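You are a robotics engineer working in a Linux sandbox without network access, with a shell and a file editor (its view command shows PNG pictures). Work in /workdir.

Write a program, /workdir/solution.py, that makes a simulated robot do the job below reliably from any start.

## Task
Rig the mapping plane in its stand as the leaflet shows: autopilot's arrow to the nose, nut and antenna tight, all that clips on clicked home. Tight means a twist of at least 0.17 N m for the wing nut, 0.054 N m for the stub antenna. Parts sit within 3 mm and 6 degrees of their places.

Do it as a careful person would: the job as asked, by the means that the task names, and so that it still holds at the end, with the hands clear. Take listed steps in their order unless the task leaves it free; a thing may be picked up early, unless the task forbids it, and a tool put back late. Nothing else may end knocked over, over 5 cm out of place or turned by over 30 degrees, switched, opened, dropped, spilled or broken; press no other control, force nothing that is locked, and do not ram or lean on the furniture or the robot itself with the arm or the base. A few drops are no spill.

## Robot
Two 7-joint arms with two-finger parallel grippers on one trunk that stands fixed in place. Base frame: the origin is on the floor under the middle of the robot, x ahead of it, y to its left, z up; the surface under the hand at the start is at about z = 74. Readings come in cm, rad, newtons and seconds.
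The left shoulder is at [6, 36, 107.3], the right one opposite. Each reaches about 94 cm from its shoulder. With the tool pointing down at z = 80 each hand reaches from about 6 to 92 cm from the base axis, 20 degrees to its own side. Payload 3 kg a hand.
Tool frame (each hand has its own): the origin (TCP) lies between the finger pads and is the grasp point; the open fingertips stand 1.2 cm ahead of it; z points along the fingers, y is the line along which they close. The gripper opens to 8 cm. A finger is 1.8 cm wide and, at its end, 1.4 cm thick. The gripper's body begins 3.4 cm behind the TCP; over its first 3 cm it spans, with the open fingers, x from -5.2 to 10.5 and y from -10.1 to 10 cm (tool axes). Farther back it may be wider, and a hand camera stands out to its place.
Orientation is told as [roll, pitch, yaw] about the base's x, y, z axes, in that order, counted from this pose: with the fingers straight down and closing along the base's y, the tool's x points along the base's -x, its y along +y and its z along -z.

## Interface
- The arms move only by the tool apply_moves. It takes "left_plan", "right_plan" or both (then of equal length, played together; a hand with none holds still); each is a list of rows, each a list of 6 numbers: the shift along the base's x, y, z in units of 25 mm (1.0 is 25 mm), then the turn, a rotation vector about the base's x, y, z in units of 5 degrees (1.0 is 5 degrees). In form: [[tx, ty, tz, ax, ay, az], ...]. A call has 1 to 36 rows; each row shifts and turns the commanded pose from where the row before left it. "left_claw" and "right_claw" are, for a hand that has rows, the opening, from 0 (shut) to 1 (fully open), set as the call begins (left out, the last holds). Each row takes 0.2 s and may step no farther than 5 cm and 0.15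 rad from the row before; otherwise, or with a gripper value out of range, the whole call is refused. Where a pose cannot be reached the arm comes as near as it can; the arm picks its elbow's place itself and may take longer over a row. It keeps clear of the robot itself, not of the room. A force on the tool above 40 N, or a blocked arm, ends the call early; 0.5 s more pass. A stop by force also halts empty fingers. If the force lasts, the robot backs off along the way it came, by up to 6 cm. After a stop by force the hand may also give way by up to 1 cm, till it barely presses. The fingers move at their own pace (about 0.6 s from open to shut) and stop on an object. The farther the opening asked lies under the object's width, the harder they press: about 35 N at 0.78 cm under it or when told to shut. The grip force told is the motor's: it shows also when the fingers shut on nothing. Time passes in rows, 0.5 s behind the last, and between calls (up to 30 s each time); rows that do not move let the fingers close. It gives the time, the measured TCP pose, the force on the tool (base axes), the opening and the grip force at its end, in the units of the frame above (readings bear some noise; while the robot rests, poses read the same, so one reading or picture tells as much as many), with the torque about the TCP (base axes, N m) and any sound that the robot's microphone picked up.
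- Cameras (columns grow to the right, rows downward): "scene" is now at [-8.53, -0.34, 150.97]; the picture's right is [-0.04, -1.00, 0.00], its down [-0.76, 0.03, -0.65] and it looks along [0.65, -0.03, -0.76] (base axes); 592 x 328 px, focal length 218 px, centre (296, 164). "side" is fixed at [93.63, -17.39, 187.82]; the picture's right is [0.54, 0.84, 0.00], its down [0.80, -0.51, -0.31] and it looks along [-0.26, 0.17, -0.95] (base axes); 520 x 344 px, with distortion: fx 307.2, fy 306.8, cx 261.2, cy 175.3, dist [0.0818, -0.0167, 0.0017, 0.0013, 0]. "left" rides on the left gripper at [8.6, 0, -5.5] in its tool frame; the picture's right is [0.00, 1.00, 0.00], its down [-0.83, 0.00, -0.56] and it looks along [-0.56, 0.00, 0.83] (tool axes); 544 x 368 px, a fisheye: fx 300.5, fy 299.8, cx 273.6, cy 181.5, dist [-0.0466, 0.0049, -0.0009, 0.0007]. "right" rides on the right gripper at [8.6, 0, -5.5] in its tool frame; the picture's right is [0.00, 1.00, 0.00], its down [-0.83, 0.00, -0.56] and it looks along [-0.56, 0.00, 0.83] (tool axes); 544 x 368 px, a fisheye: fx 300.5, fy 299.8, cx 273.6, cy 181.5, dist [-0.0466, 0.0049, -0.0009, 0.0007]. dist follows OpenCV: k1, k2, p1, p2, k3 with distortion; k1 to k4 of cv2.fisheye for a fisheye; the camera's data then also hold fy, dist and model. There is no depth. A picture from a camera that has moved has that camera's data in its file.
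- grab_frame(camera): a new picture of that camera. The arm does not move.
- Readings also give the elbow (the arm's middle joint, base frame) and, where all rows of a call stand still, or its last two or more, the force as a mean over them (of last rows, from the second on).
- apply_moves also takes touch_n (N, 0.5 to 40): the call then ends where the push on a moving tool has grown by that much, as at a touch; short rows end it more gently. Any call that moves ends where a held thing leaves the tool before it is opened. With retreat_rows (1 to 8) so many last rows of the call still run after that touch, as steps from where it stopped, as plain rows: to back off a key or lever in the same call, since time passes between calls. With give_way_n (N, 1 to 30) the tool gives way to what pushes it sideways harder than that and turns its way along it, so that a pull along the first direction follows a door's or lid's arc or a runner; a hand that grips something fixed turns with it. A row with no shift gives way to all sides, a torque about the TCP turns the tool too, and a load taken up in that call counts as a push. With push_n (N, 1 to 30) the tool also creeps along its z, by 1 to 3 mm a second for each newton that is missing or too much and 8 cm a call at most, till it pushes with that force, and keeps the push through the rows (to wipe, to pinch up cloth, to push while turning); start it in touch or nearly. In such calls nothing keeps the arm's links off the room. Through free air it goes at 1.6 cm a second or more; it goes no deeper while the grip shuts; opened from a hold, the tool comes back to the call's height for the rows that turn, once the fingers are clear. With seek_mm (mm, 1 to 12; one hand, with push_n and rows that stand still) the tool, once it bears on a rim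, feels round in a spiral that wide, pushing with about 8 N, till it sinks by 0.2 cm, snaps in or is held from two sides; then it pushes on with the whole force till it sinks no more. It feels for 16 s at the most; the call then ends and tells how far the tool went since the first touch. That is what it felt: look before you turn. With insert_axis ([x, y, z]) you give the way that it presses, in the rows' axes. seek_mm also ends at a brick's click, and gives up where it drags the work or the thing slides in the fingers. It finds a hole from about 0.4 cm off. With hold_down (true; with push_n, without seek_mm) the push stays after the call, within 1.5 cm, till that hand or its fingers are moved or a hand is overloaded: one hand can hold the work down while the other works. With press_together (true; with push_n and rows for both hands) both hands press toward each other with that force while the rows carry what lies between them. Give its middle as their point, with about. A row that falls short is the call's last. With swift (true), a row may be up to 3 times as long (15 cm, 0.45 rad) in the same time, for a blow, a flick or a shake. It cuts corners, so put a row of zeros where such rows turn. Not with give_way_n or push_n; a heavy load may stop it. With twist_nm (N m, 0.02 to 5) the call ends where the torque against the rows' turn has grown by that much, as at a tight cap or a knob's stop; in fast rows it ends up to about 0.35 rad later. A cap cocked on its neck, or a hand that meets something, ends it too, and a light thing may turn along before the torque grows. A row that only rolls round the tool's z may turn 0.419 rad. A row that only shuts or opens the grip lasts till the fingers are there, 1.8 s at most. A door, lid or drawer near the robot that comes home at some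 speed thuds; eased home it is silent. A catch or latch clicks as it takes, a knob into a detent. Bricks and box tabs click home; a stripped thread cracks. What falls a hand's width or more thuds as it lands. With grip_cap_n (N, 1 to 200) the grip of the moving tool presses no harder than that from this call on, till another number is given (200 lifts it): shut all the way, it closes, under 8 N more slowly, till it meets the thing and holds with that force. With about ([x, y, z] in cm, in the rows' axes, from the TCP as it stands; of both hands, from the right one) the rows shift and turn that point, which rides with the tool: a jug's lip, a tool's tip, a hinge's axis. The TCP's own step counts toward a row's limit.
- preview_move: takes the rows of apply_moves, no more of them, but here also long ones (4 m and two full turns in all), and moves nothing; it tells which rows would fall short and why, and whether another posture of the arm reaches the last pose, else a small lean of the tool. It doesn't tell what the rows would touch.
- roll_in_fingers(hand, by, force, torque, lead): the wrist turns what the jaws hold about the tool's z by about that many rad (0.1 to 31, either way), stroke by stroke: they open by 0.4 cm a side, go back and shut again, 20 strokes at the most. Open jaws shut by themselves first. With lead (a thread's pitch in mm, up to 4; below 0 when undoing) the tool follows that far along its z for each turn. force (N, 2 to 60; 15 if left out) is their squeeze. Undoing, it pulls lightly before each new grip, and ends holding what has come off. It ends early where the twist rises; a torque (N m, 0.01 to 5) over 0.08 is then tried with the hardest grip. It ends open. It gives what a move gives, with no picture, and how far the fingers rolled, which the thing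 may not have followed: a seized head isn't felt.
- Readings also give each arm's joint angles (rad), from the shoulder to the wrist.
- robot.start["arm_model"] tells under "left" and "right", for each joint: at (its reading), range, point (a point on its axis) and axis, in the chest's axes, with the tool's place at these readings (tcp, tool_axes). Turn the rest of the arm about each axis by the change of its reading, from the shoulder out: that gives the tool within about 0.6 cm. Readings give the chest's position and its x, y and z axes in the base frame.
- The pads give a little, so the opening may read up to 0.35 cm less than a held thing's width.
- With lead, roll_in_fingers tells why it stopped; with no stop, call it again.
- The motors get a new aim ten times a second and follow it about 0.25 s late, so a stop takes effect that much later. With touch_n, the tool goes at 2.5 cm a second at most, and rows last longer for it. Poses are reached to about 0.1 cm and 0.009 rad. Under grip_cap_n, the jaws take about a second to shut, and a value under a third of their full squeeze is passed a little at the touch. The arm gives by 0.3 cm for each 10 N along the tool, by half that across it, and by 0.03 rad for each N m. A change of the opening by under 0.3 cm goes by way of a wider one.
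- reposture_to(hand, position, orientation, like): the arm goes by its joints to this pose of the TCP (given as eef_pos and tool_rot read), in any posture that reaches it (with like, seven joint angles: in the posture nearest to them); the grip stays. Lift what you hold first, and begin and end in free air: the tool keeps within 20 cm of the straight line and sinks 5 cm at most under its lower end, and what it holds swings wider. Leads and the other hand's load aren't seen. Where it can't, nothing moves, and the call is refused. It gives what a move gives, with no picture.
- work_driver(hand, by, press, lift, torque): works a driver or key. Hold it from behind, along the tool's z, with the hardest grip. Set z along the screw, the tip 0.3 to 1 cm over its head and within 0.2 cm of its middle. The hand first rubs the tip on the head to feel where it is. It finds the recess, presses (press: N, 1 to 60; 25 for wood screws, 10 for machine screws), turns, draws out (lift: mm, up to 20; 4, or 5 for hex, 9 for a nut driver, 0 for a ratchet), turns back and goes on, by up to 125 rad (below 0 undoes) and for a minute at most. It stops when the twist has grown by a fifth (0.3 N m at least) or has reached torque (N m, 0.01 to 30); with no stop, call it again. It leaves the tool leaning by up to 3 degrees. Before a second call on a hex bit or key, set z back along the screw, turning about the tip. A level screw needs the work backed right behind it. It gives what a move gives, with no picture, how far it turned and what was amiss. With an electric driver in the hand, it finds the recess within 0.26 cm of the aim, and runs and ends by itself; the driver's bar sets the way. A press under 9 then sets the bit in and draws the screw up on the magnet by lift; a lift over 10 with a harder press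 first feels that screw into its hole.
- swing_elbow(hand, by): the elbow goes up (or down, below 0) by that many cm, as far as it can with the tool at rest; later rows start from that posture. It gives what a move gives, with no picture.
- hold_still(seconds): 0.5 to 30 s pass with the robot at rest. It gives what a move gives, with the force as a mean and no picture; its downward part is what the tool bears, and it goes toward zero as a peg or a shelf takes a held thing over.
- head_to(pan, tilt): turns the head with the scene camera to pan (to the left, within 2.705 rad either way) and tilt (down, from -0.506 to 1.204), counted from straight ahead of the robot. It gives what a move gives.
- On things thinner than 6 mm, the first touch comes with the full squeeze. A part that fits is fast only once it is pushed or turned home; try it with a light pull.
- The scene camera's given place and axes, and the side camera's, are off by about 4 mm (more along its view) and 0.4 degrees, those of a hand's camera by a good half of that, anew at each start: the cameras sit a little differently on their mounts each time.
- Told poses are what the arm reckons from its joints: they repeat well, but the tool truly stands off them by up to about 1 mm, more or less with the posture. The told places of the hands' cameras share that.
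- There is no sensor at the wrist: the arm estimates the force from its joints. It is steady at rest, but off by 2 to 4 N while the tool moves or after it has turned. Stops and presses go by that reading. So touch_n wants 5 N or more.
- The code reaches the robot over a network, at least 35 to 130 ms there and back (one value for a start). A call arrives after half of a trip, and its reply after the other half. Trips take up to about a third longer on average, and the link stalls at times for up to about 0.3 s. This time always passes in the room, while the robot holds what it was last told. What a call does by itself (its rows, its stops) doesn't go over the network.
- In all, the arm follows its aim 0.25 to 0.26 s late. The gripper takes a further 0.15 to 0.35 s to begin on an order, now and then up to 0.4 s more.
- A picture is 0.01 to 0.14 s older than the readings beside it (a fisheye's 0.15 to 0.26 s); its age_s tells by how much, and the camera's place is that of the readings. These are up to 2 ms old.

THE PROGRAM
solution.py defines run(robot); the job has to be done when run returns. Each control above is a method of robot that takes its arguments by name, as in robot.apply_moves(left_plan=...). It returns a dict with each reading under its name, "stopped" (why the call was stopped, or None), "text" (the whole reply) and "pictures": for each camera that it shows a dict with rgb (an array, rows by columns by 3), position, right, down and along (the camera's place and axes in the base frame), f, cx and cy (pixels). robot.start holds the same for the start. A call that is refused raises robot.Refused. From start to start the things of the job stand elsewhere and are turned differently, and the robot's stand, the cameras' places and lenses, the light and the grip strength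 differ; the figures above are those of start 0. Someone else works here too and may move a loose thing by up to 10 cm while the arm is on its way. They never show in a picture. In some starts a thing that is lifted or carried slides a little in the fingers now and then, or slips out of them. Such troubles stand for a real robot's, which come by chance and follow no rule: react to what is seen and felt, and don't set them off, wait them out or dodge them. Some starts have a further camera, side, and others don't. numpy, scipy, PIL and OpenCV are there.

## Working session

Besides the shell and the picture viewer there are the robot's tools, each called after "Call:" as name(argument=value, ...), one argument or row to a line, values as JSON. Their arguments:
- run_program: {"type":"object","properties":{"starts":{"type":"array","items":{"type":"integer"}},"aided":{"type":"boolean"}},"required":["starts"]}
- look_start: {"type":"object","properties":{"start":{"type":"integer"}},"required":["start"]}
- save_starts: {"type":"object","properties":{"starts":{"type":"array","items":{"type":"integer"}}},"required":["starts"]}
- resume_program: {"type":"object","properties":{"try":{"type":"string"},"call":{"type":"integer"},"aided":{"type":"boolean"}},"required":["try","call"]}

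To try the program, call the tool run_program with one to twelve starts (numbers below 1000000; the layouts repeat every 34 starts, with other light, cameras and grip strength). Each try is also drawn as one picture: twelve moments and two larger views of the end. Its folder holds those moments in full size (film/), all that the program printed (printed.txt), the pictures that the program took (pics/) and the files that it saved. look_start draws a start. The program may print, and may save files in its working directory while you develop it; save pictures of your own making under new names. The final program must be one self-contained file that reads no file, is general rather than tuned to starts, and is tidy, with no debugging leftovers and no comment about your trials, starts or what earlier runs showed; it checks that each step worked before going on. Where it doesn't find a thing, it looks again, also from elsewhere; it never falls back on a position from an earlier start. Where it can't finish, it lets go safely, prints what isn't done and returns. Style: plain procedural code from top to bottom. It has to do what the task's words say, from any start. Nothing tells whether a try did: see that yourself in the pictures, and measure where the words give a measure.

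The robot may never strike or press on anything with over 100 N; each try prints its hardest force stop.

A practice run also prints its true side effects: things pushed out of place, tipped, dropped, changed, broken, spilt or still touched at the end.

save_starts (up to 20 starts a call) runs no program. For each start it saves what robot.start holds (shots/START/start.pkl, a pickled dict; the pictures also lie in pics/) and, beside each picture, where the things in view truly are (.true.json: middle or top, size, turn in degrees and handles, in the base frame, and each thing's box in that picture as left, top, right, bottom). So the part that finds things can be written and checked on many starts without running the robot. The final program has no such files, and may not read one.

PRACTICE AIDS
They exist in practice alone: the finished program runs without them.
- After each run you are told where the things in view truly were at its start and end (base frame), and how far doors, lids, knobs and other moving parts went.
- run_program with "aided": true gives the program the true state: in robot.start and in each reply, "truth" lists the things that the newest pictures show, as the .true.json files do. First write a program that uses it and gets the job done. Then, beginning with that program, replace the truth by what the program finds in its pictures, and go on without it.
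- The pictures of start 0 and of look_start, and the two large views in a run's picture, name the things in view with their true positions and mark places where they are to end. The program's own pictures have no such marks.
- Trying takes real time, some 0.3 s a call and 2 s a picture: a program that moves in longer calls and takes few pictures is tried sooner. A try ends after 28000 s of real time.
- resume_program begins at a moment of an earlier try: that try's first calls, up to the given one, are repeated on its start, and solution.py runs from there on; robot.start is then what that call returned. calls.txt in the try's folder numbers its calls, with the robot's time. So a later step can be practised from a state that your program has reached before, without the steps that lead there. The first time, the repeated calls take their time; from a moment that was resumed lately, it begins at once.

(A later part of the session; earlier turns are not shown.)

```bash
cd /workdir; cat src/60_plan* src/70_job* sim.py
```

```text
# ---------------------------------------------------------------- room for the hand

MAP_CELL, MAP_STEP = 0.15, 0.11
MAP_CORNER, MAP_SIZE = np.array([10.0, -84.0]), (760, 1120)
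MARGINS = (0.15, 0.5, 1.0, 1.7)


def shell(solids, spacing):
    """Points on the faces of convex solids."""
    points = np.vstack([cover(corners[face], spacing) for corners in solids for face in ConvexHull(corners).simplices])
    points = np.vstack([*solids, points])
    return points[thinned(points, spacing)].astype(np.float32)


FINGER_POINTS = shell([corners for _, corners in SHAPES["finger"][0]] + [box(span(0.88), (0, 1.4), (0, 1.2))], 0.3)
BODY_POINTS = shell([np.vstack([box(span(2.1), span(10.1), [-3.4]), box(span(3.1), span(10.4), (-6.5, -11.0))]),
                     box((-5.2, -2.5), span(1.7), (-7.7, -3.9)),
                     carry(shift(9.15, 0, -6.25) @ turn(y=-0.6), box(span(1.1), span(1.2), span(1.0))),
                     mirrored([(2.5, 0.6, -8.0), (2.5, 0.6, -9.0), (8.6, 0.6, -6.1), (8.6, 0.6, -7.0)])], 0.7)
WRIST_POINTS = shell([post(0, 0, [(5.5, -11.0), (5.5, -28.0)], 10)], 2.0)
BALL_POINTS = shell([post(0, 0, [(2.5, -6.0), (5.5, -3.5), (6.5, 0), (5.5, 3.5)], 8)], 2.2)


def map_cells(points):
    cells = ((points[..., :2] - MAP_CORNER) / MAP_CELL + 0.5).astype(np.int32)
    return np.clip(cells[..., 0], 0, MAP_SIZE[0] - 1), np.clip(cells[..., 1], 0, MAP_SIZE[1] - 1)


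def height_maps(things):
    """How high the things stand over the table, grown by each of the margins."""
    heights = np.zeros(MAP_SIZE, np.uint8)
    for kind, pose in things:
        points = carry(pose, MODELS[kind].skin)
        steps = np.clip(np.round((points[:, 2] - job.table) / MAP_STEP), 1, 238).astype(np.uint8)
        np.maximum.at(heights, map_cells(points), steps)
    maps = []
    for margin in MARGINS:
        size = 2 * round(margin / MAP_CELL) + 1
        grown = cv2.dilate(heights, cv2.getStructuringElement(cv2.MORPH_ELLIPSE, (size, size)))
        maps.append(grown + (grown > 0) * np.uint8(0.7 * margin / MAP_STEP))
    return maps


def margins_kept(points, maps):
    """For rows of points, how many of the maps all of a row lie above."""
    cells, steps = map_cells(points), (points[..., 2] - job.table) / MAP_STEP
    return sum((steps >= heights[cells]).all(-1).astype(int) for heights in maps)


def placed(poses, points):
    """The points carried by each of the poses."""
    poses = np.asarray(poses, np.float32)
    return np.asarray(points, np.float32) @ poses[:, :3, :3].transpose(0, 2, 1) + poses[:, None, :3, 3]


def finger_points(opening):
    return np.vstack([carry(finger, FINGER_POINTS) for finger in finger_poses(min(opening, WIDEST))])


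def arm_is_clear(hand, tools, joints, maps):
    _, points, _ = arm_poses(hand, joints)
    wrist, forearm = points[:, 4], points[:, 3] - points[:, 4]
    balls = [(wrist + part * forearm)[:, None] + BALL_POINTS for part in (0, 0.2)]
    return margins_kept(np.concatenate(balls + [placed(tools, WRIST_POINTS)], 1), maps[3:]) > 0


def stance_costs(hand, tools, width, maps):
    """How awkward each tool pose is around a thing so wide (inf: no reach or no room), and the joints."""
    tools = np.asarray(tools)
    joints, costs = solve_arm(hand, tools)
    across = np.maximum(-SIDE[hand] * tools[:, 1, 3], 0)
    costs += np.where(across > 28, np.inf, 0.015 * across)
    within = np.flatnonzero(costs < np.inf)
    for some in np.array_split(within, len(within) // 64 + 1):
        if len(some):
            body = placed(tools[some], BODY_POINTS)
            costs[some] += np.take([np.inf, 1.2, 0.3, 0], margins_kept(placed(tools[some], finger_points(width + 0.5)),
                                                                       maps[:3]))
            costs[some] += np.take([np.inf, 1.0, 0.3, 0], margins_kept(body, maps[1:]))
            clear = arm_is_clear(hand, tools[some], joints[some], maps) & (body[..., 2].min(1) > job.table + 0.4)
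            costs[some[~clear]] = np.inf
    return costs, joints


# ---------------------------------------------------------------- grips and seats

def grip(width, floor, x=0.0, y=0.0, angles=(90,), rise=0, cost=0.0, final=True):
    """Where a part may be held: the fingers close along one of the angles and reach down to the floor.

    A grip that is not final only serves to move the part about the table.
    """
    ways = [(turn(z=angle * DEG) @ turn(y=rise * DEG))[:3, 0] * sign for angle in angles for sign in (1, -1)]
    return Record(width=width, floor=floor, point=np.array([x, y, floor + 0.85]), ways=ways, cost=cost, final=final)


def box_grips(long, wide, floor):
    """Across a box, or else lengthways or over two corners, which lie in the pads' grooves."""
    corner = np.arctan2(wide, long) / DEG
    return [grip(wide, floor), grip(long, floor, angles=[0], cost=0.2, final=False),
            grip(np.hypot(long, wide) - 0.1, floor, angles=[corner, -corner], cost=2.5, final=False)]


WINGS = (("green wing", 1), ("red wing", -1))
ROUND = range(0, 180, 15)
GRIPS = {
    "battery": box_grips(5.2, 3.2, 2.1) + [grip(3.2, 2.1, x, cost=0.4, final=False) for x in span(1.5)],
    "camera": box_grips(3.0, 3.6, 2.1),
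    "autopilot": box_grips(2.8, 3.0, 2.5),
    "hatch": [grip(5.6, floor, x, cost=0.06 * x * x + floor - 0.7, final=abs(x) < 3)
              for x in (0, 2.5, -2.5, 5, -5) for floor in (0.7, 1.5)],
    "gps": [grip(3.2, 0.25, angles=ROUND)],
    **{wing: [grip(2.3, 1.4, -0.6, way * 9.2), grip(1.9, 1.3, -0.6, way * 16.5, cost=1.0)] for wing, way in WINGS},
    "clamp": [grip(5.4, 0.17, x, cost=0.15 * x * x, final=not x) for x in (0, 2, -2)]
    + [grip(7.6, 0.17, angles=[0], cost=2.5, final=False)],
    "nut": [grip(2.5, 0.3, angles=ROUND)],
    "servo": box_grips(2.3, 1.2, 1.1),
    "pod": [grip(2.4, 1.32, -0.4), grip(2.4, 1.32, -2.4, cost=0.3, final=False)]
    + [grip(2.4, 1.32, x, rise=rise, cost=0.8, final=False) for x in (0, -2.4) for rise in (12, -12, 21, -21)],
    "winglet": [grip(0.5, 2.2, 0.5), grip(0.5, 3.6, 1.2, cost=0.6), grip(0.5, 4.6, 1.6, cost=1.2, final=False)],
    "tailplane": [grip(5.0, 0.15, angles=[0])],
    "fin": [grip(0.6, 4.6, 0.7), grip(0.6, 6.2, 1.3, cost=0.6), grip(0.6, 7.3, 1.6, cost=1.2, final=False)],
    "antenna": [grip(1.1, 4.1, angles=ROUND), grip(1.1, 2.6, angles=ROUND, final=False)],
}
TILTS = np.array([0, 8, -8, 16, -16, 24, -24, 32, -32, 38, -38]) * DEG
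PAD_CORNERS = box(span(0.88), [0], (-0.5, 1.2))

# Where the shut fingers may bear on a flat part to slide it over the table.
SLIDE_POINTS = {"hatch": [(x, 0, 2.4) for x in (2, -2, 5, -5)], "clamp": [(0, 0, 0.8), (0, 1.5, 0.8), (0, -1.5, 0.8)],
                "tailplane": [(0, 0, 0.8), (1.5, 0, 0.8), (-1.5, 0, 0.8), (0.8, 6, 0.8), (0.8, -6, 0.8)],
                "gps": [(0, 0, 1.4)], "nut": [(0, 0, 1.5)]}


def seat(kind, base, x, y, z, depth, turns=(0,)):
    """A step of the leaflet: the part's place on its base, how deep it goes in, and the turns that look alike."""
    return Record(kind=kind, base=base, place=shift(x, y, z), depth=depth, turns=[turn(z=a * DEG) for a in turns])


EITHER_WAY, ANY_WAY = (0, 180), range(0, 360, 15)
STEPS = [seat("battery", "fuselage", -15.6, 0, 4.35, 1.8, EITHER_WAY),
         seat("camera", "fuselage", -10.9, 0, 4.35, 1.8, EITHER_WAY),
         seat("autopilot", "fuselage", -7.35, 0, 4.35, 1.8),
         seat("hatch", "fuselage", -12.0, 0, 6.17, 2.4, EITHER_WAY),
         seat("gps", "hatch", 0, 0, 2.37, 0.9, ANY_WAY),
         *[seat(wing, "fuselage", 0, 0, 8.58, 2.0) for wing, _ in WINGS],
         seat("clamp", "fuselage", 0, 0, 9.78, 1.85, EITHER_WAY),
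         seat("nut", "fuselage", 0, 0, 10.58, 1.05, ANY_WAY),
         *[seat("servo", wing, -0.6, way * 16.49, 1.38, 0.8, EITHER_WAY) for wing, way in WINGS],
         *[seat("pod", wing, -0.6, way * 9.2, 1.36, 0.8) for wing, way in WINGS],
         *[seat("winglet", wing, -0.6, way * 26.58, 1.4, 0.8) for wing, way in WINGS],
         seat("tailplane", "fuselage", 16.02, 0, 7.95, 2.0),
         seat("fin", "fuselage", 16.02, 0, 8.75, 1.2),
         seat("antenna", "fuselage", 7.8, 0, 8.7, 0.9, ANY_WAY)]
TWIST = {"nut": 0.17, "antenna": 0.054}
CLIPS = ("gps", "pod", "winglet", "fin")


def grip_poses(hold, pose):
    """The tool poses that take a thing at this pose by one of its grips."""
    tools = []
    for way in hold.ways:
        closing = pose[:3, :3] @ way
        if abs(closing[2]) > 0.38:
            continue
        along = closing * closing[2] - UP
        along /= length(along)
        upright = shift(*carry(pose, hold.point))
        upright[:3, :3] = np.transpose([np.cross(closing, along), closing, along])
        for tilt in TILTS:
            tool = upright @ turn(y=tilt) @ shift(z=-0.35)
            if lean(pose) < 35 * DEG:
                tool = shift(*pose[:3, 2] * (hold.floor - carry(inverse(pose) @ tool, PAD_CORNERS)[:, 2].min())) @ tool
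            lowest = carry(tool, PAD_CORNERS)[:, 2].min() - abs(closing[2]) * (hold.width / 2 + 1.9)
            tools.append(raised(tool, max(job.table + 0.12 - lowest, 0)))
    return np.array(tools).reshape(-1, 4, 4)


def slant(tools):
    return np.arccos(np.clip(-tools[..., 2, 2], -1, 1))


def is_covered(kind, pose, others):
    """Whether a wing or the tailplane reaches over the thing."""
    points = carry(pose, MODELS[kind].skin[MODELS[kind].skin_picks])
    return any(hidden_by(MODELS[other], place, points, points[0] + 1e4 * UP, 0.2).any()
               for other, place in others if other.endswith(("wing", "tailplane")) and place[2, 3] > job.table - 1
               and carry(place, MODELS[other].middle)[2] > points[:, 2].mean() + 0.5)


def pick_options(kind, pose, others, final, count=8):
    """For each hand and grip, the best tool poses that take the thing, with their costs and joints."""
    if is_covered(kind, pose, others):
        return []
    maps, options = height_maps(others), []
    with_itself = height_maps([(kind, pose)])[1:2]
    for hold in (hold for hold in GRIPS[kind] if hold.final or not final):
        tools = grip_poses(hold, pose)
        if final:
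            tools = tools[-tools[:, :3, 2] @ pose[:3, 2] > np.cos((2 if kind in TWIST else 26) * DEG)]
        tools = tools[margins_kept(placed(tools, BODY_POINTS), with_itself) > 0]
        for hand in HANDS if len(tools) else ():
            costs, joints = stance_costs(hand, tools, hold.width, maps)
            costs += hold.cost + 1.5 * slant(tools) + 0.15 * (hand != job.hand)
            best = np.argsort(costs)[:min(count, np.isfinite(costs).sum())]
            if len(best):
                options.append(Record(hand=hand, hold=hold, tools=tools[best], costs=costs[best], joints=joints[best]))
    return options


def pick_cost(kind, pose, others):
    return min((option.costs[0] for option in pick_options(kind, pose, others, False, 1)), default=np.inf)


def carry_plans(kind, pose, goals, others, final):
    """Ways to take a thing from its pose to one of the goals, the best first."""
    options = sorted(pick_options(kind, pose, others, final, 8 if final else 4), key=lambda option: option.costs[0])
    maps, plans = height_maps(others), []
    for option in options if final else options[:4]:
        ends = (np.asarray(goals) @ inverse(pose) @ option.tools[:, None]).reshape(-1, 4, 4)
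        costs, joints = stance_costs(option.hand, ends, option.hold.width, maps)
        swing = np.abs(joints - np.repeat(option.joints, len(goals), 0)).max(1)
        costs += np.repeat(option.costs, len(goals)) + (6.0 if final else 0.5) * slant(ends) ** 2 + 0.1 * swing
        plans += [Record(hand=option.hand, hold=option.hold, tool=inverse(pose) @ option.tools[k // len(goals)],
                         goal=goals[k % len(goals)], cost=costs[k]) for k in np.flatnonzero(costs < np.inf)]
    return sorted(plans, key=lambda plan: plan.cost)


# ---------------------------------------------------------------- planning ahead

def poses_of(*left_out):
    return [(thing.kind, thing.pose) for thing in job.things
            if thing.pose is not None and not any(thing is other for other in left_out)]


def thing_called(kind):
    return next(thing for thing in job.things if thing.kind == kind)


def loose_parts():
    return [thing for thing in job.things if thing.kind in GRIPS and not thing.seated and thing.pose is not None]


def middle_of(thing):
    return carry(thing.pose, MODELS[thing.kind].middle)


def seat_pose(step):
    base = thing_called(step.base)
    if base.seated:
        return base.pose @ step.place
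    return seat_pose(next(other for other in STEPS if other.kind == step.base)) @ step.place


def seat_plans(part, pose, others):
    step = STEPS[part.step]
    return carry_plans(part.kind, pose, [seat_pose(step) @ alike for alike in step.turns], others, True)


def rigged_up_to(number):
    """The things that stay, with the plane as it is before this step."""
    return ([(kind, pose) for kind, pose in poses_of() if kind not in GRIPS]
            + [(step.kind, seat_pose(step)) for step in STEPS[:number]])


def would_be_shut_in(part, number):
    """Whether this step would leave a loose part hard to get at."""
    step = STEPS[number]
    if not near_to([(step.kind, seat_pose(step))], part.kind, part.pose, 14.0):
        return False
    after = pick_cost(part.kind, part.pose, rigged_up_to(number + 1))
    return after > 2.2 and after >= pick_cost(part.kind, part.pose, rigged_up_to(number)) + 0.8 and (
        after < np.inf or step.kind.endswith("wing") or pick_cost(part.kind, part.pose, rigged_up_to(number)) < np.inf)


def room_around(others):
    """For each map cell, how far it is to the nearest thing or to the table's edge."""
    free = job.top & (height_maps(others)[0] == 0)
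    return cv2.distanceTransform(free.astype(np.uint8), cv2.DIST_L2, 3) * MAP_CELL


def aside_plan(part):
    """The best way to set a part down on bare table, from where it can go to its seat in its turn."""
    model, target = MODELS[part.kind], carry(seat_pose(STEPS[part.step]), MODELS[part.kind].middle)
    rigged = rigged_up_to(len(STEPS))
    room = room_around(rigged + poses_of(part))
    headroom = room_around([(kind, pose) for kind, pose in rigged if kind != "rest"])
    spots = np.array(list(itertools.product(range(36, 82, 2), range(-56, 57, 2), [job.table])))
    worth = (0.4 * np.minimum(room[map_cells(spots)] - model.radius, 5) + 0.2 * np.minimum(headroom[map_cells(spots)], 12)
             - 0.02 * (length(spots - middle_of(part)) + length(spots - target)))
    goals = []
    for _ in range(9):
        spot, value = spots[worth.argmax()], worth.max()
        worth[length(spots - spot) < 9] = -np.inf
        for angle in np.arange(0, 360, 30 if len(STEPS[part.step].turns) < 3 else 60) * DEG:
            goal = shift(*spot) @ turn(z=angle) @ shift(*-model.middle[:2])
            spare = room[map_cells(carry(goal, model.skin[model.skin_picks]))].min()
            if spare > 1.0:
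                goals.append((goal, 0.3 * max(3 - spare, 0) - value))
    if not goals:
        return None
    best = {}
    for plan in carry_plans(part.kind, part.pose, [goal for goal, _ in goals], poses_of(part), False):
        plan.cost += next(cost for goal, cost in goals if goal is plan.goal)
        best.setdefault(id(plan.goal), plan)
    later = rigged_up_to(part.step) + [(other.kind, other.pose) for other in loose_parts() if other.step > part.step]
    plans = sorted(best.values(), key=lambda plan: plan.cost)
    totals = []
    for plan in plans[:60]:
        totals.append(plan.cost + min((onward.cost for onward in seat_plans(part, plan.goal, later)), default=np.inf))
        if np.isfinite(totals).sum() >= 8:
            break
    return plans[np.argmin(totals)] if plans else None


def slide_plan(part):
    """A way to slide a flat part, under the shut fingers, to where it can be gripped."""
    others, model = poses_of(part), MODELS[part.kind]
    if part.kind not in SLIDE_POINTS or lean(part.pose) > 10 * DEG:
        return None
    maps, room = height_maps(others), room_around([(kind, pose) for kind, pose in others if pose[2, 3] < job.table + 3])
    outline, ways = carry(part.pose, model.skin[model.skin_picks]), []
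    for way in np.vstack([ring(0, 0, 0, distance, 12) for distance in (3.0, 6.0, 9.0)]):
        spare = [room[map_cells(outline + part_way * way)].min() for part_way in np.linspace(0, 1, 10)]
        if min(spare) >= min(spare[0], 0.5) and spare[-1] > 0.5:
            ways.append((pick_cost(part.kind, shift(*way) @ part.pose, others) + 0.1 * length(way), way))
    for cost, way in sorted(ways, key=lambda pair: pair[0])[:6]:
        tools = np.array([shift(*carry(part.pose, point)) @ turn(z=yaw * DEG) @ DOWN @ turn(y=tilt) @ shift(z=-1.2)
                          for point in SLIDE_POINTS[part.kind] for yaw in range(0, 360, 15) for tilt in TILTS])
        tools[:, 2, 3] += 0.7 * np.sin(slant(tools))
        astray = np.abs(np.cross(placed(tools, [1.2 * UP])[:, 0] - middle_of(part), way)[:, 2]) / length(way)
        costs = np.array([stance_costs(hand, tools, 0, maps)[0] + stance_costs(hand, shift(*way) @ tools, 0, maps)[0]
                          + 3 * slant(tools) + astray for hand in HANDS])
        hand, k = np.unravel_index(costs.argmin(), costs.shape)
        if cost + costs.min() < np.inf:
            return Record(hand=HANDS[hand], tool=inverse(part.pose) @ tools[k], way=way)
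    return None


def hindrance(part, waiting):
    """The loose part that has to go before this one can be gripped."""
    others = [other for other in loose_parts() if not any(other is one for one in waiting)
              and near_to([(other.kind, other.pose)], part.kind, part.pose, 12.0)]
    others.sort(key=lambda other: length(carry(other.pose, MODELS[other.kind].corners) - middle_of(part)).min())
    return next((other for count, other in enumerate(others)
                 if pick_cost(part.kind, part.pose, poses_of(part, *others[:count + 1])) < np.inf), None)


# ---------------------------------------------------------------- getting about

def yaw_and_tilt(tool):
    yaw = np.arctan2(-tool[0, 1] - tool[1, 0], tool[1, 1] - tool[0, 0])
    return yaw, turn_between(turn(z=yaw) @ DOWN, tool)


def route(hand, goal):
    """Tool poses from above where the hand is to above the goal, clear of all things."""
    start, maps = job.aim[hand], height_maps(poses_of())
    (yaw, tilt), (end_yaw, end_tilt) = yaw_and_tilt(start), yaw_and_tilt(goal)
    change = solve_arm(hand, [goal])[0][0] - joints_now(hand)
    swing = SIDE[hand] * (change[6] - change[0])
    swing += wrapped(end_yaw - yaw - swing)
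    points = np.vstack([BODY_POINTS[::3], finger_points(0)[::5], finger_points(WIDEST)[::5]])
    if job.load:
        model = MODELS[job.load.part.kind]
        points = np.vstack([points, carry(job.load.held, model.skin[model.skin_picks])])
    for farthest, height in itertools.product((100, 72, 62, 50), (14, 18, 23, 29)):
        corners = np.array([start[:3, 3], start[:3, 3], goal[:3, 3], goal[:3, 3]])
        corners[:, 2] = np.maximum(corners[:, 2], job.table + height)
        corners[1:3, 0] = np.minimum(corners[1:3, 0], farthest)
        marks = np.cumsum(np.r_[0, length(np.diff(corners, axis=0))] / 4.4
                          + [0, 1e-6, 1e-6, 1e-6])
        marks[2:] += max(np.hypot(swing, length(end_tilt - tilt)) / 0.14 - (marks[2] - marks[1]), 0)
        path = []
        for mark in np.linspace(0, marks[-1], 2 * int(marks[-1]) + 3):
            part = np.interp(mark, marks, [0, 0, 1, 1])
            path.append(shift(*(np.interp(mark, marks, axis) for axis in corners.T))
                        @ turn(*tilt + part * (end_tilt - tilt)) @ turn(z=yaw + part * swing) @ DOWN)
        joints, strain = solve_arm(hand, path)
        if (margins_kept(placed(path, points) - UP, maps[3:]).all() and arm_is_clear(hand, path, joints, maps).all()
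                and np.isfinite(strain[2:-2]).all()):
            break
    return path[::2]


def travel(hand, goal, opening=None):
    """Rise, cross over and come down to the goal."""
    path = route(hand, goal)
    glide(hand, [path[0], *path, path[-1], goal], opening=opening)
    joints = solve_arm(hand, [goal])[0][0]
    if np.abs(joints - joints_now(hand)).max() > 0.45 or length(tool_pose(hand)[:3, 3] - goal[:3, 3]) > 0.5:
        note("joints off", joints_now(hand) - joints)  # DEV
        reposture(hand, goal, joints)


def parking(hand):
    return shift(37, SIDE[hand] * 50, job.table + 38) @ turn(z=-SIDE[hand] * 70 * DEG) @ DOWN


def park(hand):
    if length(job.aim[hand][:3, 3] - parking(hand)[:3, 3]) > 1:
        travel(hand, parking(hand))


def work_with(hand):
    """Only one hand at a time is over the work."""
    park(HANDS[hand == "left"])
    job.hand = hand
from dev import *
import dev
st=pickle.load(open('shots/0/start.pkl','rb')); dev.survey=lambda:0; begin(Record(start=st)); WW=pickle.load(open('worlds.pkl','rb'))
def pick(part,plan):
    job.load=Record(part=part,plan=plan,tilt=slant(part.pose@plan.tool)/DEG,cost=pick_cost(part.kind,part.pose,poses_of(part))); job.hand=plan.hand
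def down(goal): l=job.load; print(f'[{l.part.kind} c{l.cost:.1f} t{l.tilt:.0f}>{goal[0,3]:.0f},{goal[1,3]:.0f}]',end=' '); l.part.pose=goal; job.load=None
def put(step,goal):
    l=job.load; l.part.pose=goal; l.part.seated=True; job.load=None
    if l.plan.cost>4.5: print(f'{l.part.kind}({l.plan.cost:.1f} t{l.tilt:.0f})',end=' ')
def sl(part,plan): print(f'[SLIDE {part.kind} {length(plan.way):.0f} t{slant(part.pose@plan.tool)/DEG:.0f}]',end=' '); part.pose=shift(*plan.way)@part.pose
dev.pick_up,dev.set_down,dev.put_in,dev.slide=pick,down,put,sl
def play(W):
    job.things=[new_thing(*w) for w in W]; job.top=np.zeros(MAP_SIZE,bool); F=W[0][1]
    a,b=map_cells(np.array([[F[0,3]-30,F[1,3]-66],[F[0,3]+45,F[1,3]+66]])); job.top[a[0]:a[1],b[0]:b[1]]=1
    for n in {t.step for t in loose_parts()}: part_for(n)
    for n,step in enumerate(STEPS):
        if not any(t.kind==step.kind for t in loose_parts()): job.things.append(new_thing(step.kind,seat_pose(step))); job.things[-1].seated=True; continue
        try:
            for i in range(14):
                if advance(n): break
            else: raise Trouble('loop')
        except Trouble as e:
            p=part_for(n); print('!!FAIL',step.kind,e,p.pose[:2,3].round(),end=' '); p.pose=seat_pose(step); p.seated=True
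if __name__=='__main__':
  for s in map(int,sys.argv[1:]):
    if s in WW: t=time.time(); print(s,end=': '); play(WW[s]); print('%.0fs'%(time.time()-t),flush=True)
```

```bash
cd /workdir; cat src/75_look* src/80_handle* src/90_run* devtail.py build.py
```

```text
# ---------------------------------------------------------------- looking

KIT = (("leaflet", 1), ("green wing", 1), ("red wing", 1), ("rest", 2), ("hatch", 1), ("tailplane", 1), ("pod", 2),
       ("clamp", 1), ("battery", 1), ("camera", 1), ("autopilot", 1), ("fin", 1), ("winglet", 2), ("antenna", 1),
       ("gps", 1), ("nut", 1), ("servo", 2))


def new_thing(kind, pose):
    step = next((number for number, step in enumerate(STEPS) if step.kind == kind), None)
    return Record(kind=kind, pose=pose, step=step, seated=step is None, last_seen=None, moves=0)


def lose(thing):
    if thing.pose is not None:
        thing.last_seen, thing.pose = middle_of(thing), None


def sweep(stations):
    """Pictures from both hands, side by side high over the table."""
    views = []
    for x, y, pitch, opening in stations:
        move_both({hand: shift(x, y + SIDE[hand] * 26, job.table + 32) @ turn(y=pitch * DEG) @ DOWN for hand in HANDS},
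                  opening)
        views += [take_view(hand) for hand in HANDS]
    return views


def survey():
    """Find out how the cameras sit on the hands, and where the table and all things on it are."""
    views = sweep([(53, 0, 24, 8), (53, 21, 24, 6), (72, 18, 8, 4), (75, 0, 8, 8), (72, -18, 8, 7), (53, -21, 24, 3)])
    for hand in HANDS:
        own = [view for view in views if view.hand == hand]
        told = np.mean([inverse(view.tool) @ view.told for view in own], 0)
        told[:3, :3] = Rotation.from_matrix(told[:3, :3]).as_matrix()
        job.mount[hand] = fit_mount(own, told)
        for view in own:
            view.pose = view.tool @ job.mount[hand]
    volume = paint_volume(views, MAP_CORNER, MAP_CORNER + np.multiply(MAP_SIZE, MAP_CELL), job.table)
    job.top = cv2.resize(volume.top, MAP_SIZE[::-1], interpolation=cv2.INTER_NEAREST) > 0
    for pose in find(views, volume, "fuselage", 1, []):
        job.things = [new_thing("fuselage", pose), new_thing("stand", pose)]
        strike_out(volume, "stand", pose)
    for kind, count in KIT:
        poses = find(views, volume, kind, count, poses_of())
        job.things += [new_thing(kind, pose) for pose in poses + [None] * (count - len(poses))]
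    for number in {thing.step for thing in loose_parts()}:
        part_for(number)
    note("survey", {k: v[:3] for k, v in DEBUG.items() if len(v) > dict(KIT).get(k, 1) or not v})  # DEV


def look_around(place, radius):
    """Pictures of a place from several sides."""
    views = []
    for offset in ring(0, 0, 27, radius, 3):
        eye = np.r_[place[:2], job.table] + offset
        tools = np.array([shift(*eye) @ turn(z=yaw * DEG) @ turn(y=pitch * DEG) @ DOWN @ shift(*-job.mount["left"][:3, 3])
                          @ shift(back) for yaw in range(-90, 91, 30) for pitch in (-15, 0, 15, 30) for back in (0, 8, 16)])
        cameras = tools @ job.mount["left"]
        rays = place - cameras[:, :3, 3]
        askance = np.arccos((rays * (cameras[:, :3, 2] - 0.15 * cameras[:, :3, 1])).sum(1) / length(rays) / 1.02)
        maps = height_maps(poses_of())
        costs = np.array([stance_costs(hand, tools, WIDEST, maps)[0] + 6 * askance ** 2 + 1.5 * (hand != job.hand)
                          + 0.2 * length(cameras[:, :3, 3] - eye) + 0.2 * length(tools[:, :3, 0] - job.aim[hand][:3, 0])
                          for hand in HANDS])
        hand, k = np.unravel_index(costs.argmin(), costs.shape)
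        if costs.min() < np.inf:
            work_with(HANDS[hand])
            travel(job.hand, tools[k], WIDEST)
            views.append(take_view(job.hand))
    return views


def find_missing(views, low, high):
    """Look in these pictures for all things whose place is not known."""
    volume = paint_volume(views, low, high, job.table)
    for kind, pose in poses_of():
        strike_out(volume, kind, pose)
    for thing in job.things:
        if thing.pose is None:
            thing.pose = next(iter(find(views, volume, thing.kind, 1, poses_of())), None)
            note("looked for", thing.kind, DEBUG[thing.kind], thing.pose is not None and thing.pose[:3, 3])  # DEV


def search(thing):
    """Look for a thing around where it was last."""
    place, thing.last_seen = thing.last_seen, None
    find_missing(look_around(place, 9.0), place[:2] - 30, place[:2] + 30)


def uncover(part):
    """Look all over the table for a part, and then under the wings."""
    for place in itertools.product((45, 75), (45, 15, -15, -45), [job.table]):
        if part.pose is None and not part.moves:
            find_missing(look_around(np.array(place), 12.0), np.subtract(place[:2], 30), np.add(place[:2], 30))
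    part.moves += 1
    if part.pose is None:
        wing = next((thing for thing in loose_parts() if thing.kind.endswith("wing") and not thing.moves), None)
        if not wing:
            raise Trouble(f"the {part.kind} is nowhere to be seen")
        move_aside(wing)
        wing.moves += 1


def refit(thing, views, reaches):
    """Fit a thing anew to close pictures; tells whether the last of them shows it."""
    others = near_to(poses_of(thing), thing.kind, thing.pose)
    if thing.kind == "fuselage":
        spread = [0.15, 0.15, 0.06, 0.001, 0.001, 0.002]
    elif thing.kind.endswith("wing") or lean(thing.pose) > 3 * DEG:
        spread = [0.3, 0.3, 0.3, 0.05, 0.05, 0.05]
    else:
        spread = [0.3, 0.3, 0.06, 0.004, 0.004, 0.05]
    pose = fit_pose(views, thing.kind, thing.pose, spread, others, reaches)
    score = agreement(views if thing.seated else views[-1:], thing.kind, pose, others)
    note("refit", thing.kind, pose[:3, 3] - thing.pose[:3, 3], turn_between(thing.pose, pose) / DEG, score)  # DEV
    if score > 0.35:
        thing.pose = pose
    return score > 0.35


def refit_load(views):
    """See whether the held part has slid in the fingers."""
    kind, held = job.load.part.kind, job.load.held
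    own = [changed(view, tool=SAME, pose=job.mount[view.hand], load=[]) for view in views[-1:]]
    starts = [nudged(held, np.array([0, 0, down, 0, tilt, 0]), 0.35 * UP) for down, tilt in
              ((0, 0), (0.5, 0), (0.2, 0.2), (0.2, -0.2))]
    fits = [fit_pose(own, kind, start, [0.2, 0.05, 0.4, 0.02, 0.15, 0.02], (), (14, 8, 4, 3)) for start in starts]
    scores = [agreement(own, kind, fit) for fit in fits]
    scores[0] += 0.05
    pose = fit_pose(own, kind, fits[np.argmax(scores)], [0.03, 0.05, 0.2, 0.005, 0.04, 0.005], (), (4, 3), expected=held)
    corners = MODELS[kind].corners
    slid = length(carry(pose, corners) - carry(held, corners)).mean()
    m = MODELS[kind].middle  # DEV
    note("in hand", kind, "wide", carry(fits[np.argmax(scores)], m) - carry(held, m), "tight",  # DEV
         carry(pose, m) - carry(held, m), turn_between(held, pose) / DEG, max(scores), "SLID" * int(slid > 0.13))  # DEV
    if slid > 0.13 and max(scores) > 0.3:
        job.load.held = pose
        views[-1].load = [(kind, views[-1].tool @ pose)]


# ---------------------------------------------------------------- handling

def approach(part, tool, opening, over):
    """Come down over a part in two stages, fitting it anew at each; tool is in the part's frame."""
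    travel(job.hand, raised(part.pose @ tool, 12), opening)
    views = [take_view(job.hand)]
    if refit(part, views, (12, 6, 3)):
        glide(job.hand, [raised(part.pose @ tool, over + 4), raised(part.pose @ tool, over)], pace=2.1, rest=1)
        views.append(take_view(job.hand))
        if refit(part, views, (8, 4, 3)):
            return
    lose(part)
    raise Trouble(f"the {part.kind} is not where it was")


def pick_up(part, plan):
    hand, width = plan.hand, plan.hold.width
    note("pick", part.kind, hand, "cost", plan.cost, plan.hold.point, "tilt", slant(part.pose @ plan.tool) / DEG, "to", plan.goal[:3, 3])  # DEV
    maps = height_maps(poses_of(part))[:2]

    def leeway(spare):
        fingers = carry(part.pose @ plan.tool, finger_points(width + spare))
        return margins_kept(fingers, maps) * (fingers[:, 2].min() > job.table + 0.05)

    work_with(hand)
    over = max(2.5, MODELS[part.kind].corners[:, 2].max() - plan.hold.floor + 0.8)
    approach(part, plan.tool, width + max((2.0, 1.4, 0.9, 0.5), key=leeway), over)
    tool = part.pose @ plan.tool
    move(hand, [tool], pace=0.45, touch_n=10)
    if length(tool_pose(hand)[:3, 3] - tool[:3, 3]) > 0.35:
        lose(part)
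        raise Trouble(f"the fingers did not get around the {part.kind}")
    move(hand, [], rest=2, opening=0)
    held = inverse(tool_pose(hand)) @ part.pose
    held = shift(y=-carry(held, plan.hold.point)[1]) @ held
    lose(part)
    if not -0.7 < job.now[hand + "_gripper_width"] - width < 0.3 or job.now[hand + "_gripper_width"] < 0.15:
        raise Trouble(f"the fingers did not close on the {part.kind}")
    job.load = Record(part=part, held=held, width=job.now[hand + "_gripper_width"], origin=tool_pose(hand) @ held)
    if part.kind.endswith("wing"):
        for hidden in job.things:
            if hidden.pose is None and hidden.kind in GRIPS:
                hidden.last_seen = part.last_seen
    glide(hand, [raised(tool, 0.6), raised(tool, 3)], pace=1.3)


def release():
    """Open the fingers a little and draw them up off the part."""
    part, hand = job.load.part, job.hand
    part.pose, width = tool_pose(hand) @ job.load.held, job.load.width
    job.load = None
    move(hand, [], rest=2, opening=width + 0.8)
    glide(hand, [raised(job.aim[hand], 1), raised(job.aim[hand], 7)], pace=2.1, rest=1)


def set_down(goal):
    """Stand the held part on the table."""
    hand, part = job.hand, job.load.part
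    travel(hand, raised(goal @ inverse(job.load.held), 10))
    refit_load([take_view(hand)])
    tool = goal @ inverse(job.load.held)
    glide(hand, [raised(tool, 4)], pace=2.1)
    if not move(hand, [raised(tool, 0.6)], pace=0.4, touch_n=8):
        move(hand, [raised(tool, -0.4)], pace=0.15, touch_n=6)
    check_load()
    release()
    part.pose = shift(*(part.pose - goal)[:2, 3]) @ goal
    if not refit(part, [take_view(hand)], (12, 6, 3)):
        lose(part)


def check_load():
    if job.now[job.hand + "_gripper_width"] < max(job.load.width - 0.5, 0.12):
        raise Trouble(f"the {job.load.part.kind} slipped out")


def let_go():
    """Get the working hand empty and up in the air, without letting anything fall."""
    hand = job.hand
    if job.load:
        try:
            check_load()
            set_down(job.load.origin)
        except Trouble:
            if job.load:
                job.load.part.last_seen, job.load = tool_pose(hand)[:3, 3], None
    move(hand, [], rest=2, opening=max(job.now[hand + "_gripper_width"] + 0.6, job.opening[hand]))
    move(hand, [raised(job.aim[hand], max(job.table + 16 - job.aim[hand][2, 3], 2))], pace=2.0)


def slide(part, plan):
    note("slide", part.kind, plan.hand, plan.way, "tilt", slant(part.pose @ plan.tool) / DEG)  # DEV
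    work_with(plan.hand)
    approach(part, plan.tool, 0, 3.0)
    tool = part.pose @ plan.tool
    glide(plan.hand, [raised(tool, 0.6)], pace=1.0)
    move(plan.hand, [raised(tool, -0.5)], pace=0.12, touch_n=6)
    move(plan.hand, [shift(*plan.way) @ job.aim[plan.hand]], pace=0.35, push_n=7, insert_axis=[0, 0, -1])
    part.pose = shift(*(job.aim[plan.hand] - tool)[:2, 3]) @ part.pose
    glide(plan.hand, [raised(job.aim[plan.hand], 12)], pace=2.5, rest=1, opening=WIDEST)
    if not refit(part, [take_view(plan.hand)], (16, 10, 6, 3)):
        lose(part)


def lookout(step, tool):
    """A pose high over the seat from which the camera sees much of the base, past the held part."""
    base, hand = thing_called(step.base), job.hand
    points = carry(base.pose, MODELS[base.kind].edge_points[::3])
    points = points[length(points - seat_pose(step)[:3, 3]) < 9]
    offsets = np.array(list(itertools.product((0, -5), (0, 5, -5, 10, -10), [0])))
    tools = [shift(*(tool[:3, :3] @ offset)[:2], step.depth + 7) @ tool for offset in offsets]
    costs = stance_costs(hand, tools, job.load.width, height_maps(poses_of()))[0] + 0.06 * length(offsets)
    for k, pose in enumerate(tools):
        view = changed(job.last_view, tool=pose, pose=pose @ job.mount[hand], fingers=finger_poses(job.load.width),
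                       load=[(step.kind, pose @ job.load.held)])
        costs[k] -= np.log(in_sight(view, points, near_to(poses_of(), step.kind, seat_pose(step))).sum() + 5)
    return tools[costs.argmin()]


def lower_in(step, place, offset):
    """Lower the held part till it bears, and give how far over its seat it then is."""
    hand = job.hand
    goal = thing_called(step.base).pose @ place
    tool, foot = shift(*offset) @ goal @ inverse(job.load.held), job.load.held[:3, 3]
    above = raised(tool, step.depth + 0.55)
    glide(hand, [raised(above, 0.7), above], pace=0.6, rest=1)
    miss = np.r_[carry(above, foot) - carry(tool_pose(hand), foot), turn_between(tool_pose(hand), above)]
    note("miss", miss[:3], miss[3:] / DEG)  # DEV
    tool = nudged(tool, 0.7 * miss, carry(tool, foot))
    glide(hand, [raised(tool, step.depth + 0.25)], pace=0.2)
    note("above", carry(tool_pose(hand), foot) - goal[:3, 3])  # DEV
    move(hand, [raised(tool, -0.6)], pace=0.14, touch_n=6)
    check_load()
    note("touch", carry(tool_pose(hand), foot) - goal[:3, 3])  # DEV
    return height_over(goal)


def height_over(goal):
    return (tool_pose(job.hand) @ job.load.held - goal)[2, 3]


def screw_down(step):
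    hand = job.hand
    for _ in range(4):
        reply = call("roll_in_fingers", hand=hand, by=31, force=20, torque=TWIST[step.kind] * 1.4, lead=0.8)
        note("rolled", height_over(seat_pose(step)))  # DEV
        if reply["stopped"]:
            break
    job.aim[hand] = tool_pose(hand)


def put_in(step, goal):
    """Bring the held part to its seat, put it home and make sure of it."""
    hand, part, base = job.hand, job.load.part, thing_called(step.base)
    place = inverse(base.pose) @ goal
    travel(hand, lookout(step, goal @ inverse(job.load.held)))
    views = [take_view(hand)]
    refit_load(views)
    refit(base, views, (10, 5, 3))
    home = 0.7 if step.kind in TWIST else 0.25
    for offset in ((0, 0), (0, 0), (0.15, 0), (-0.15, 0)):
        tool = base.pose @ place @ inverse(job.load.held)
        over = max(job.aim[hand][2, 3] - tool[2, 3] - 2, step.depth + 2.2)
        glide(hand, [raised(tool, over), raised(tool, step.depth + 2.2)], pace=2.1, rest=1)
        views.append(take_view(hand))
        refit_load(views)
        refit(base, views, (6, 4, 3))
        job.heard = ""
        if lower_in(step, place, offset) > home:
            move(hand, [], rest=4, push_n=10, seek_mm=3, insert_axis=[0, 0, -1])
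            note("seek", height_over(base.pose @ place))  # DEV
        if height_over(base.pose @ place) < home:
            break
        glide(hand, [raised(job.aim[hand], step.depth + 1)], pace=0.6)
        views = []
    else:
        raise Trouble(f"the {part.kind} does not go in")
    if step.kind in TWIST:
        screw_down(step)
    else:
        start = job.aim[hand]
        move(hand, [raised(start, -0.65)], pace=0.15, rest=1)
        move(hand, [start])
    release()
    part.pose = base.pose @ place
    views = [take_view(hand)]
    refit(base, views, (6, 4, 3))
    others = near_to(poses_of(part), part.kind, part.pose)
    seen = fit_pose(views, part.kind, part.pose, [0.1, 0.1, 0.3, 0.05, 0.05, 0.05], others, (10, 6, 3))
    note("sits", (inverse(base.pose @ place) @ seen)[:3, 3], turn_between(base.pose @ place, seen) / DEG,  # DEV
         agreement(views, part.kind, seen, others), job.heard)  # DEV
    part.pose, part.seated = base.pose @ place, True


# ---------------------------------------------------------------- the job

def move_aside(part, waiting=()):
    """Take one step toward having the part where it is easy to get at."""
    plan = aside_plan(part)
    if plan:
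        pick_up(part, plan)
        return set_down(plan.goal)
    other = hindrance(part, (*waiting, part))
    if other:
        return move_aside(other, (*waiting, part))
    plan = slide_plan(part)
    if not plan:
        raise Trouble(f"no way to get at the {part.kind}")
    return slide(part, plan)


def part_for(number):
    """The part for this step; of two alike, the one farther left goes to the left wing."""
    alike = [thing for thing in job.things if thing.kind == STEPS[number].kind and not thing.seated]
    alike.sort(key=lambda thing: np.inf if thing.pose is None else -thing.pose[1, 3])
    for later, thing in enumerate(alike):
        thing.step = number + later
    return alike[0]


def advance(number):
    """Do the next thing that this step needs; tells whether its part is now seated."""
    part = part_for(number)
    for thing in job.things:
        if thing.pose is None and thing.last_seen is not None:
            search(thing)
    if part.pose is None:
        uncover(part)
        return False
    for other in loose_parts():
        if other is not part and other.moves < 3 and would_be_shut_in(other, number):
            other.moves += 1
            move_aside(other)
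            return False
    plans = seat_plans(part, part.pose, poses_of(part))
    if not plans:
        move_aside(part)
        return False
    pick_up(part, plans[0])
    put_in(STEPS[number], plans[0].goal)
    return True


def rig(number):
    troubles = []
    for _ in range(30):
        try:
            if advance(number):
                return
        except Trouble as trouble:
            note("TROUBLE", trouble)  # DEV
            troubles.append(str(trouble))
            let_go()
            if len(troubles) > 7:
                break
    raise Trouble(troubles[-1] if troubles else "no way to its seat")


def begin(robot):
    job.robot, job.now = robot, dict(robot.start)
    chest = shift(*job.now["chest position"])
    chest[:3, :3] = np.transpose(job.now["chest axes"])
    for hand in HANDS:
        arm = {name: np.array(values, float) for name, values in job.now["arm_model"][hand].items()}
        tool = shift(*arm["tcp"])
        tool[:3, :3] = Rotation.from_matrix(arm["tool_axes"].T).as_matrix()
        job.arms[hand] = Record(chest=chest, tool=tool, at=arm["at"], ranges=arm["range"], points=arm["point"],
                                axes=arm["axis"] / length(arm["axis"])[:, None])
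        job.aim[hand], job.opening[hand] = tool_pose(hand), WIDEST
    survey()


def run(robot):
    done = 0
    try:
        begin(robot)
        for number in range(len(STEPS)):
            rig(number)
            done += 1
    except Trouble as trouble:
        print(f"Stopped: {trouble}. Not done:", ", ".join(step.kind for step in STEPS[done:]))
    park(job.hand)


# ---- development logging (never part of the final file)
import os as _os, pickle as _pickle, time as _time, glob as _glob, json as _json, traceback as _tb
_LOG = open("log.txt", "a"); _N = Record(call=0, view=0, step=0, first=0)
def _fmt(x):
    if isinstance(x, np.ndarray): return "[" + " ".join("%.2f" % v for v in x.ravel()) + "]"
    if isinstance(x, (float, np.floating)): return "%.2f" % x
    if isinstance(x, (tuple, list)): return "(" + " ".join(map(_fmt, x)) + ")"
    return str(x)
def note(*a):
    _LOG.write(" ".join(map(_fmt, a)) + "\n"); _LOG.flush()
_call, _take_view, _rig, _begin, _run = call, take_view, rig, begin, run
_SKIP = ("clock", "left", "right", "chest", "head pan", "stops so far")
def call(control, **a):
    _N.call += 1
    try: r = _call(control, **a)
    except Exception as e:
        note("  !REFUSED", control, repr(e)); _N.call -= 1; raise
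    h = a.get("hand") or ("left" if "left_plan" in a else "right")
    extra = [l for l in r["text"].split("\n") if not (l.startswith(_SKIP) and (l.split(":")[0] in r or "joints allow" in l or l.startswith("stops")))]
    extra = [l.replace("the force on the tool changed by as much as was asked", "touch").replace("; the commanded pose now lies on the row's line, as far along as the tool got", "").replace("stopped in ", "").replace(" hand)", ")") for l in extra]
    opts = {k.split("_")[-1] if "claw" in k else k: round(v, 2) if isinstance(v, float) else v for k, v in a.items() if "plan" not in k and k not in ("hand", "position", "orientation", "like", "insert_axis")}
    note("  #%d %.0fs" % (_N.call, r["clock"]), h[0], len(a.get(h + "_plan", ())) or control, *("%s=%s" % kv for kv in opts.items()), np.array(r[h + "_eef_pos"]), "F", str(r[h + "_force"]).replace(",", ""), "w", r[h + "_gripper_width"], *(["|"] + extra if extra else []))
    return r
def take_view(hand):
    v = _take_view(hand); _N.call += 1; _N.view += 1; v.number = _N.view; v.call = _N.call
    cv2.imwrite("v%03d.png" % v.number, v.image[:, :, ::-1])
    with open("views.pkl", "ab") as f: _pickle.dump({**vars(v), "image": None, "things": [(t.kind, t.pose) for t in job.things]}, f)
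    note("  view", v.number)
    return v
def rig(k):
    step = STEPS[k]
    if k < _N.first or k > _CONF.get("last", 99): return
    _pickle.dump(({n: v for n, v in vars(job).items() if n not in ("robot", "now")}, _N.call), open("state%02d.pkl" % k, "wb"))
    note("==== step", k, step.kind, "call", _N.call, "cpu %.0f" % _time.process_time(), "real %.0f" % (_time.time() - _N.t0))
    return _rig(k)
def begin(robot):
    _N.t0 = _time.time()
    if robot.start["clock"] > 1:
        state, _N.call = _pickle.load(open(_CONF["state"], "rb")); vars(job).update(state)
        job.robot, job.now = robot, dict(robot.start); _N.first = int(_CONF["state"][-6:-4])
        if "left_eef_pos" not in job.now: call("hold_still", seconds=0.5)
    else: _begin(robot)
def run(robot):
    if "clock" not in robot.start: robot.start["clock"] = 99
    try: _run(robot)
    except Exception:
        note("CRASH", _tb.format_exc()); print(_tb.format_exc()[-700:])
    note("==== end", "cpu %.0f" % _time.process_time(), "real %.0f" % (_time.time() - _N.t0))
import glob,re,sys,os
"""build.py [final] [state=runs/.../stateNN.pkl] [last=N]"""
t=''.join(open(f).read() for f in sorted(glob.glob('/workdir/src/*.py')))
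t=re.sub(r'(\d\.\d+)e0',r'\1',t); conf={}
for a in sys.argv[1:]:
    if a.startswith('state='):
        import pickle
        conf['state']=os.path.abspath(a[6:]); print('resume at call',pickle.load(open(a[6:],'rb'))[1])
    elif '=' in a: conf[a.split('=')[0]]=eval(a.split('=')[1])
if 'final' in sys.argv:
    t=''.join(l for l in t.splitlines(True) if not l.rstrip().endswith('# DEV')); t=re.sub(r'\n{4,}','\n\n\n',t).rstrip('\n')+'\n'
else: t+=open('/workdir/devtail.py').read()+'_CONF = %r\n'%conf
compile(t,'solution.py','exec'); open('/workdir/solution.py','w').write(t)
```

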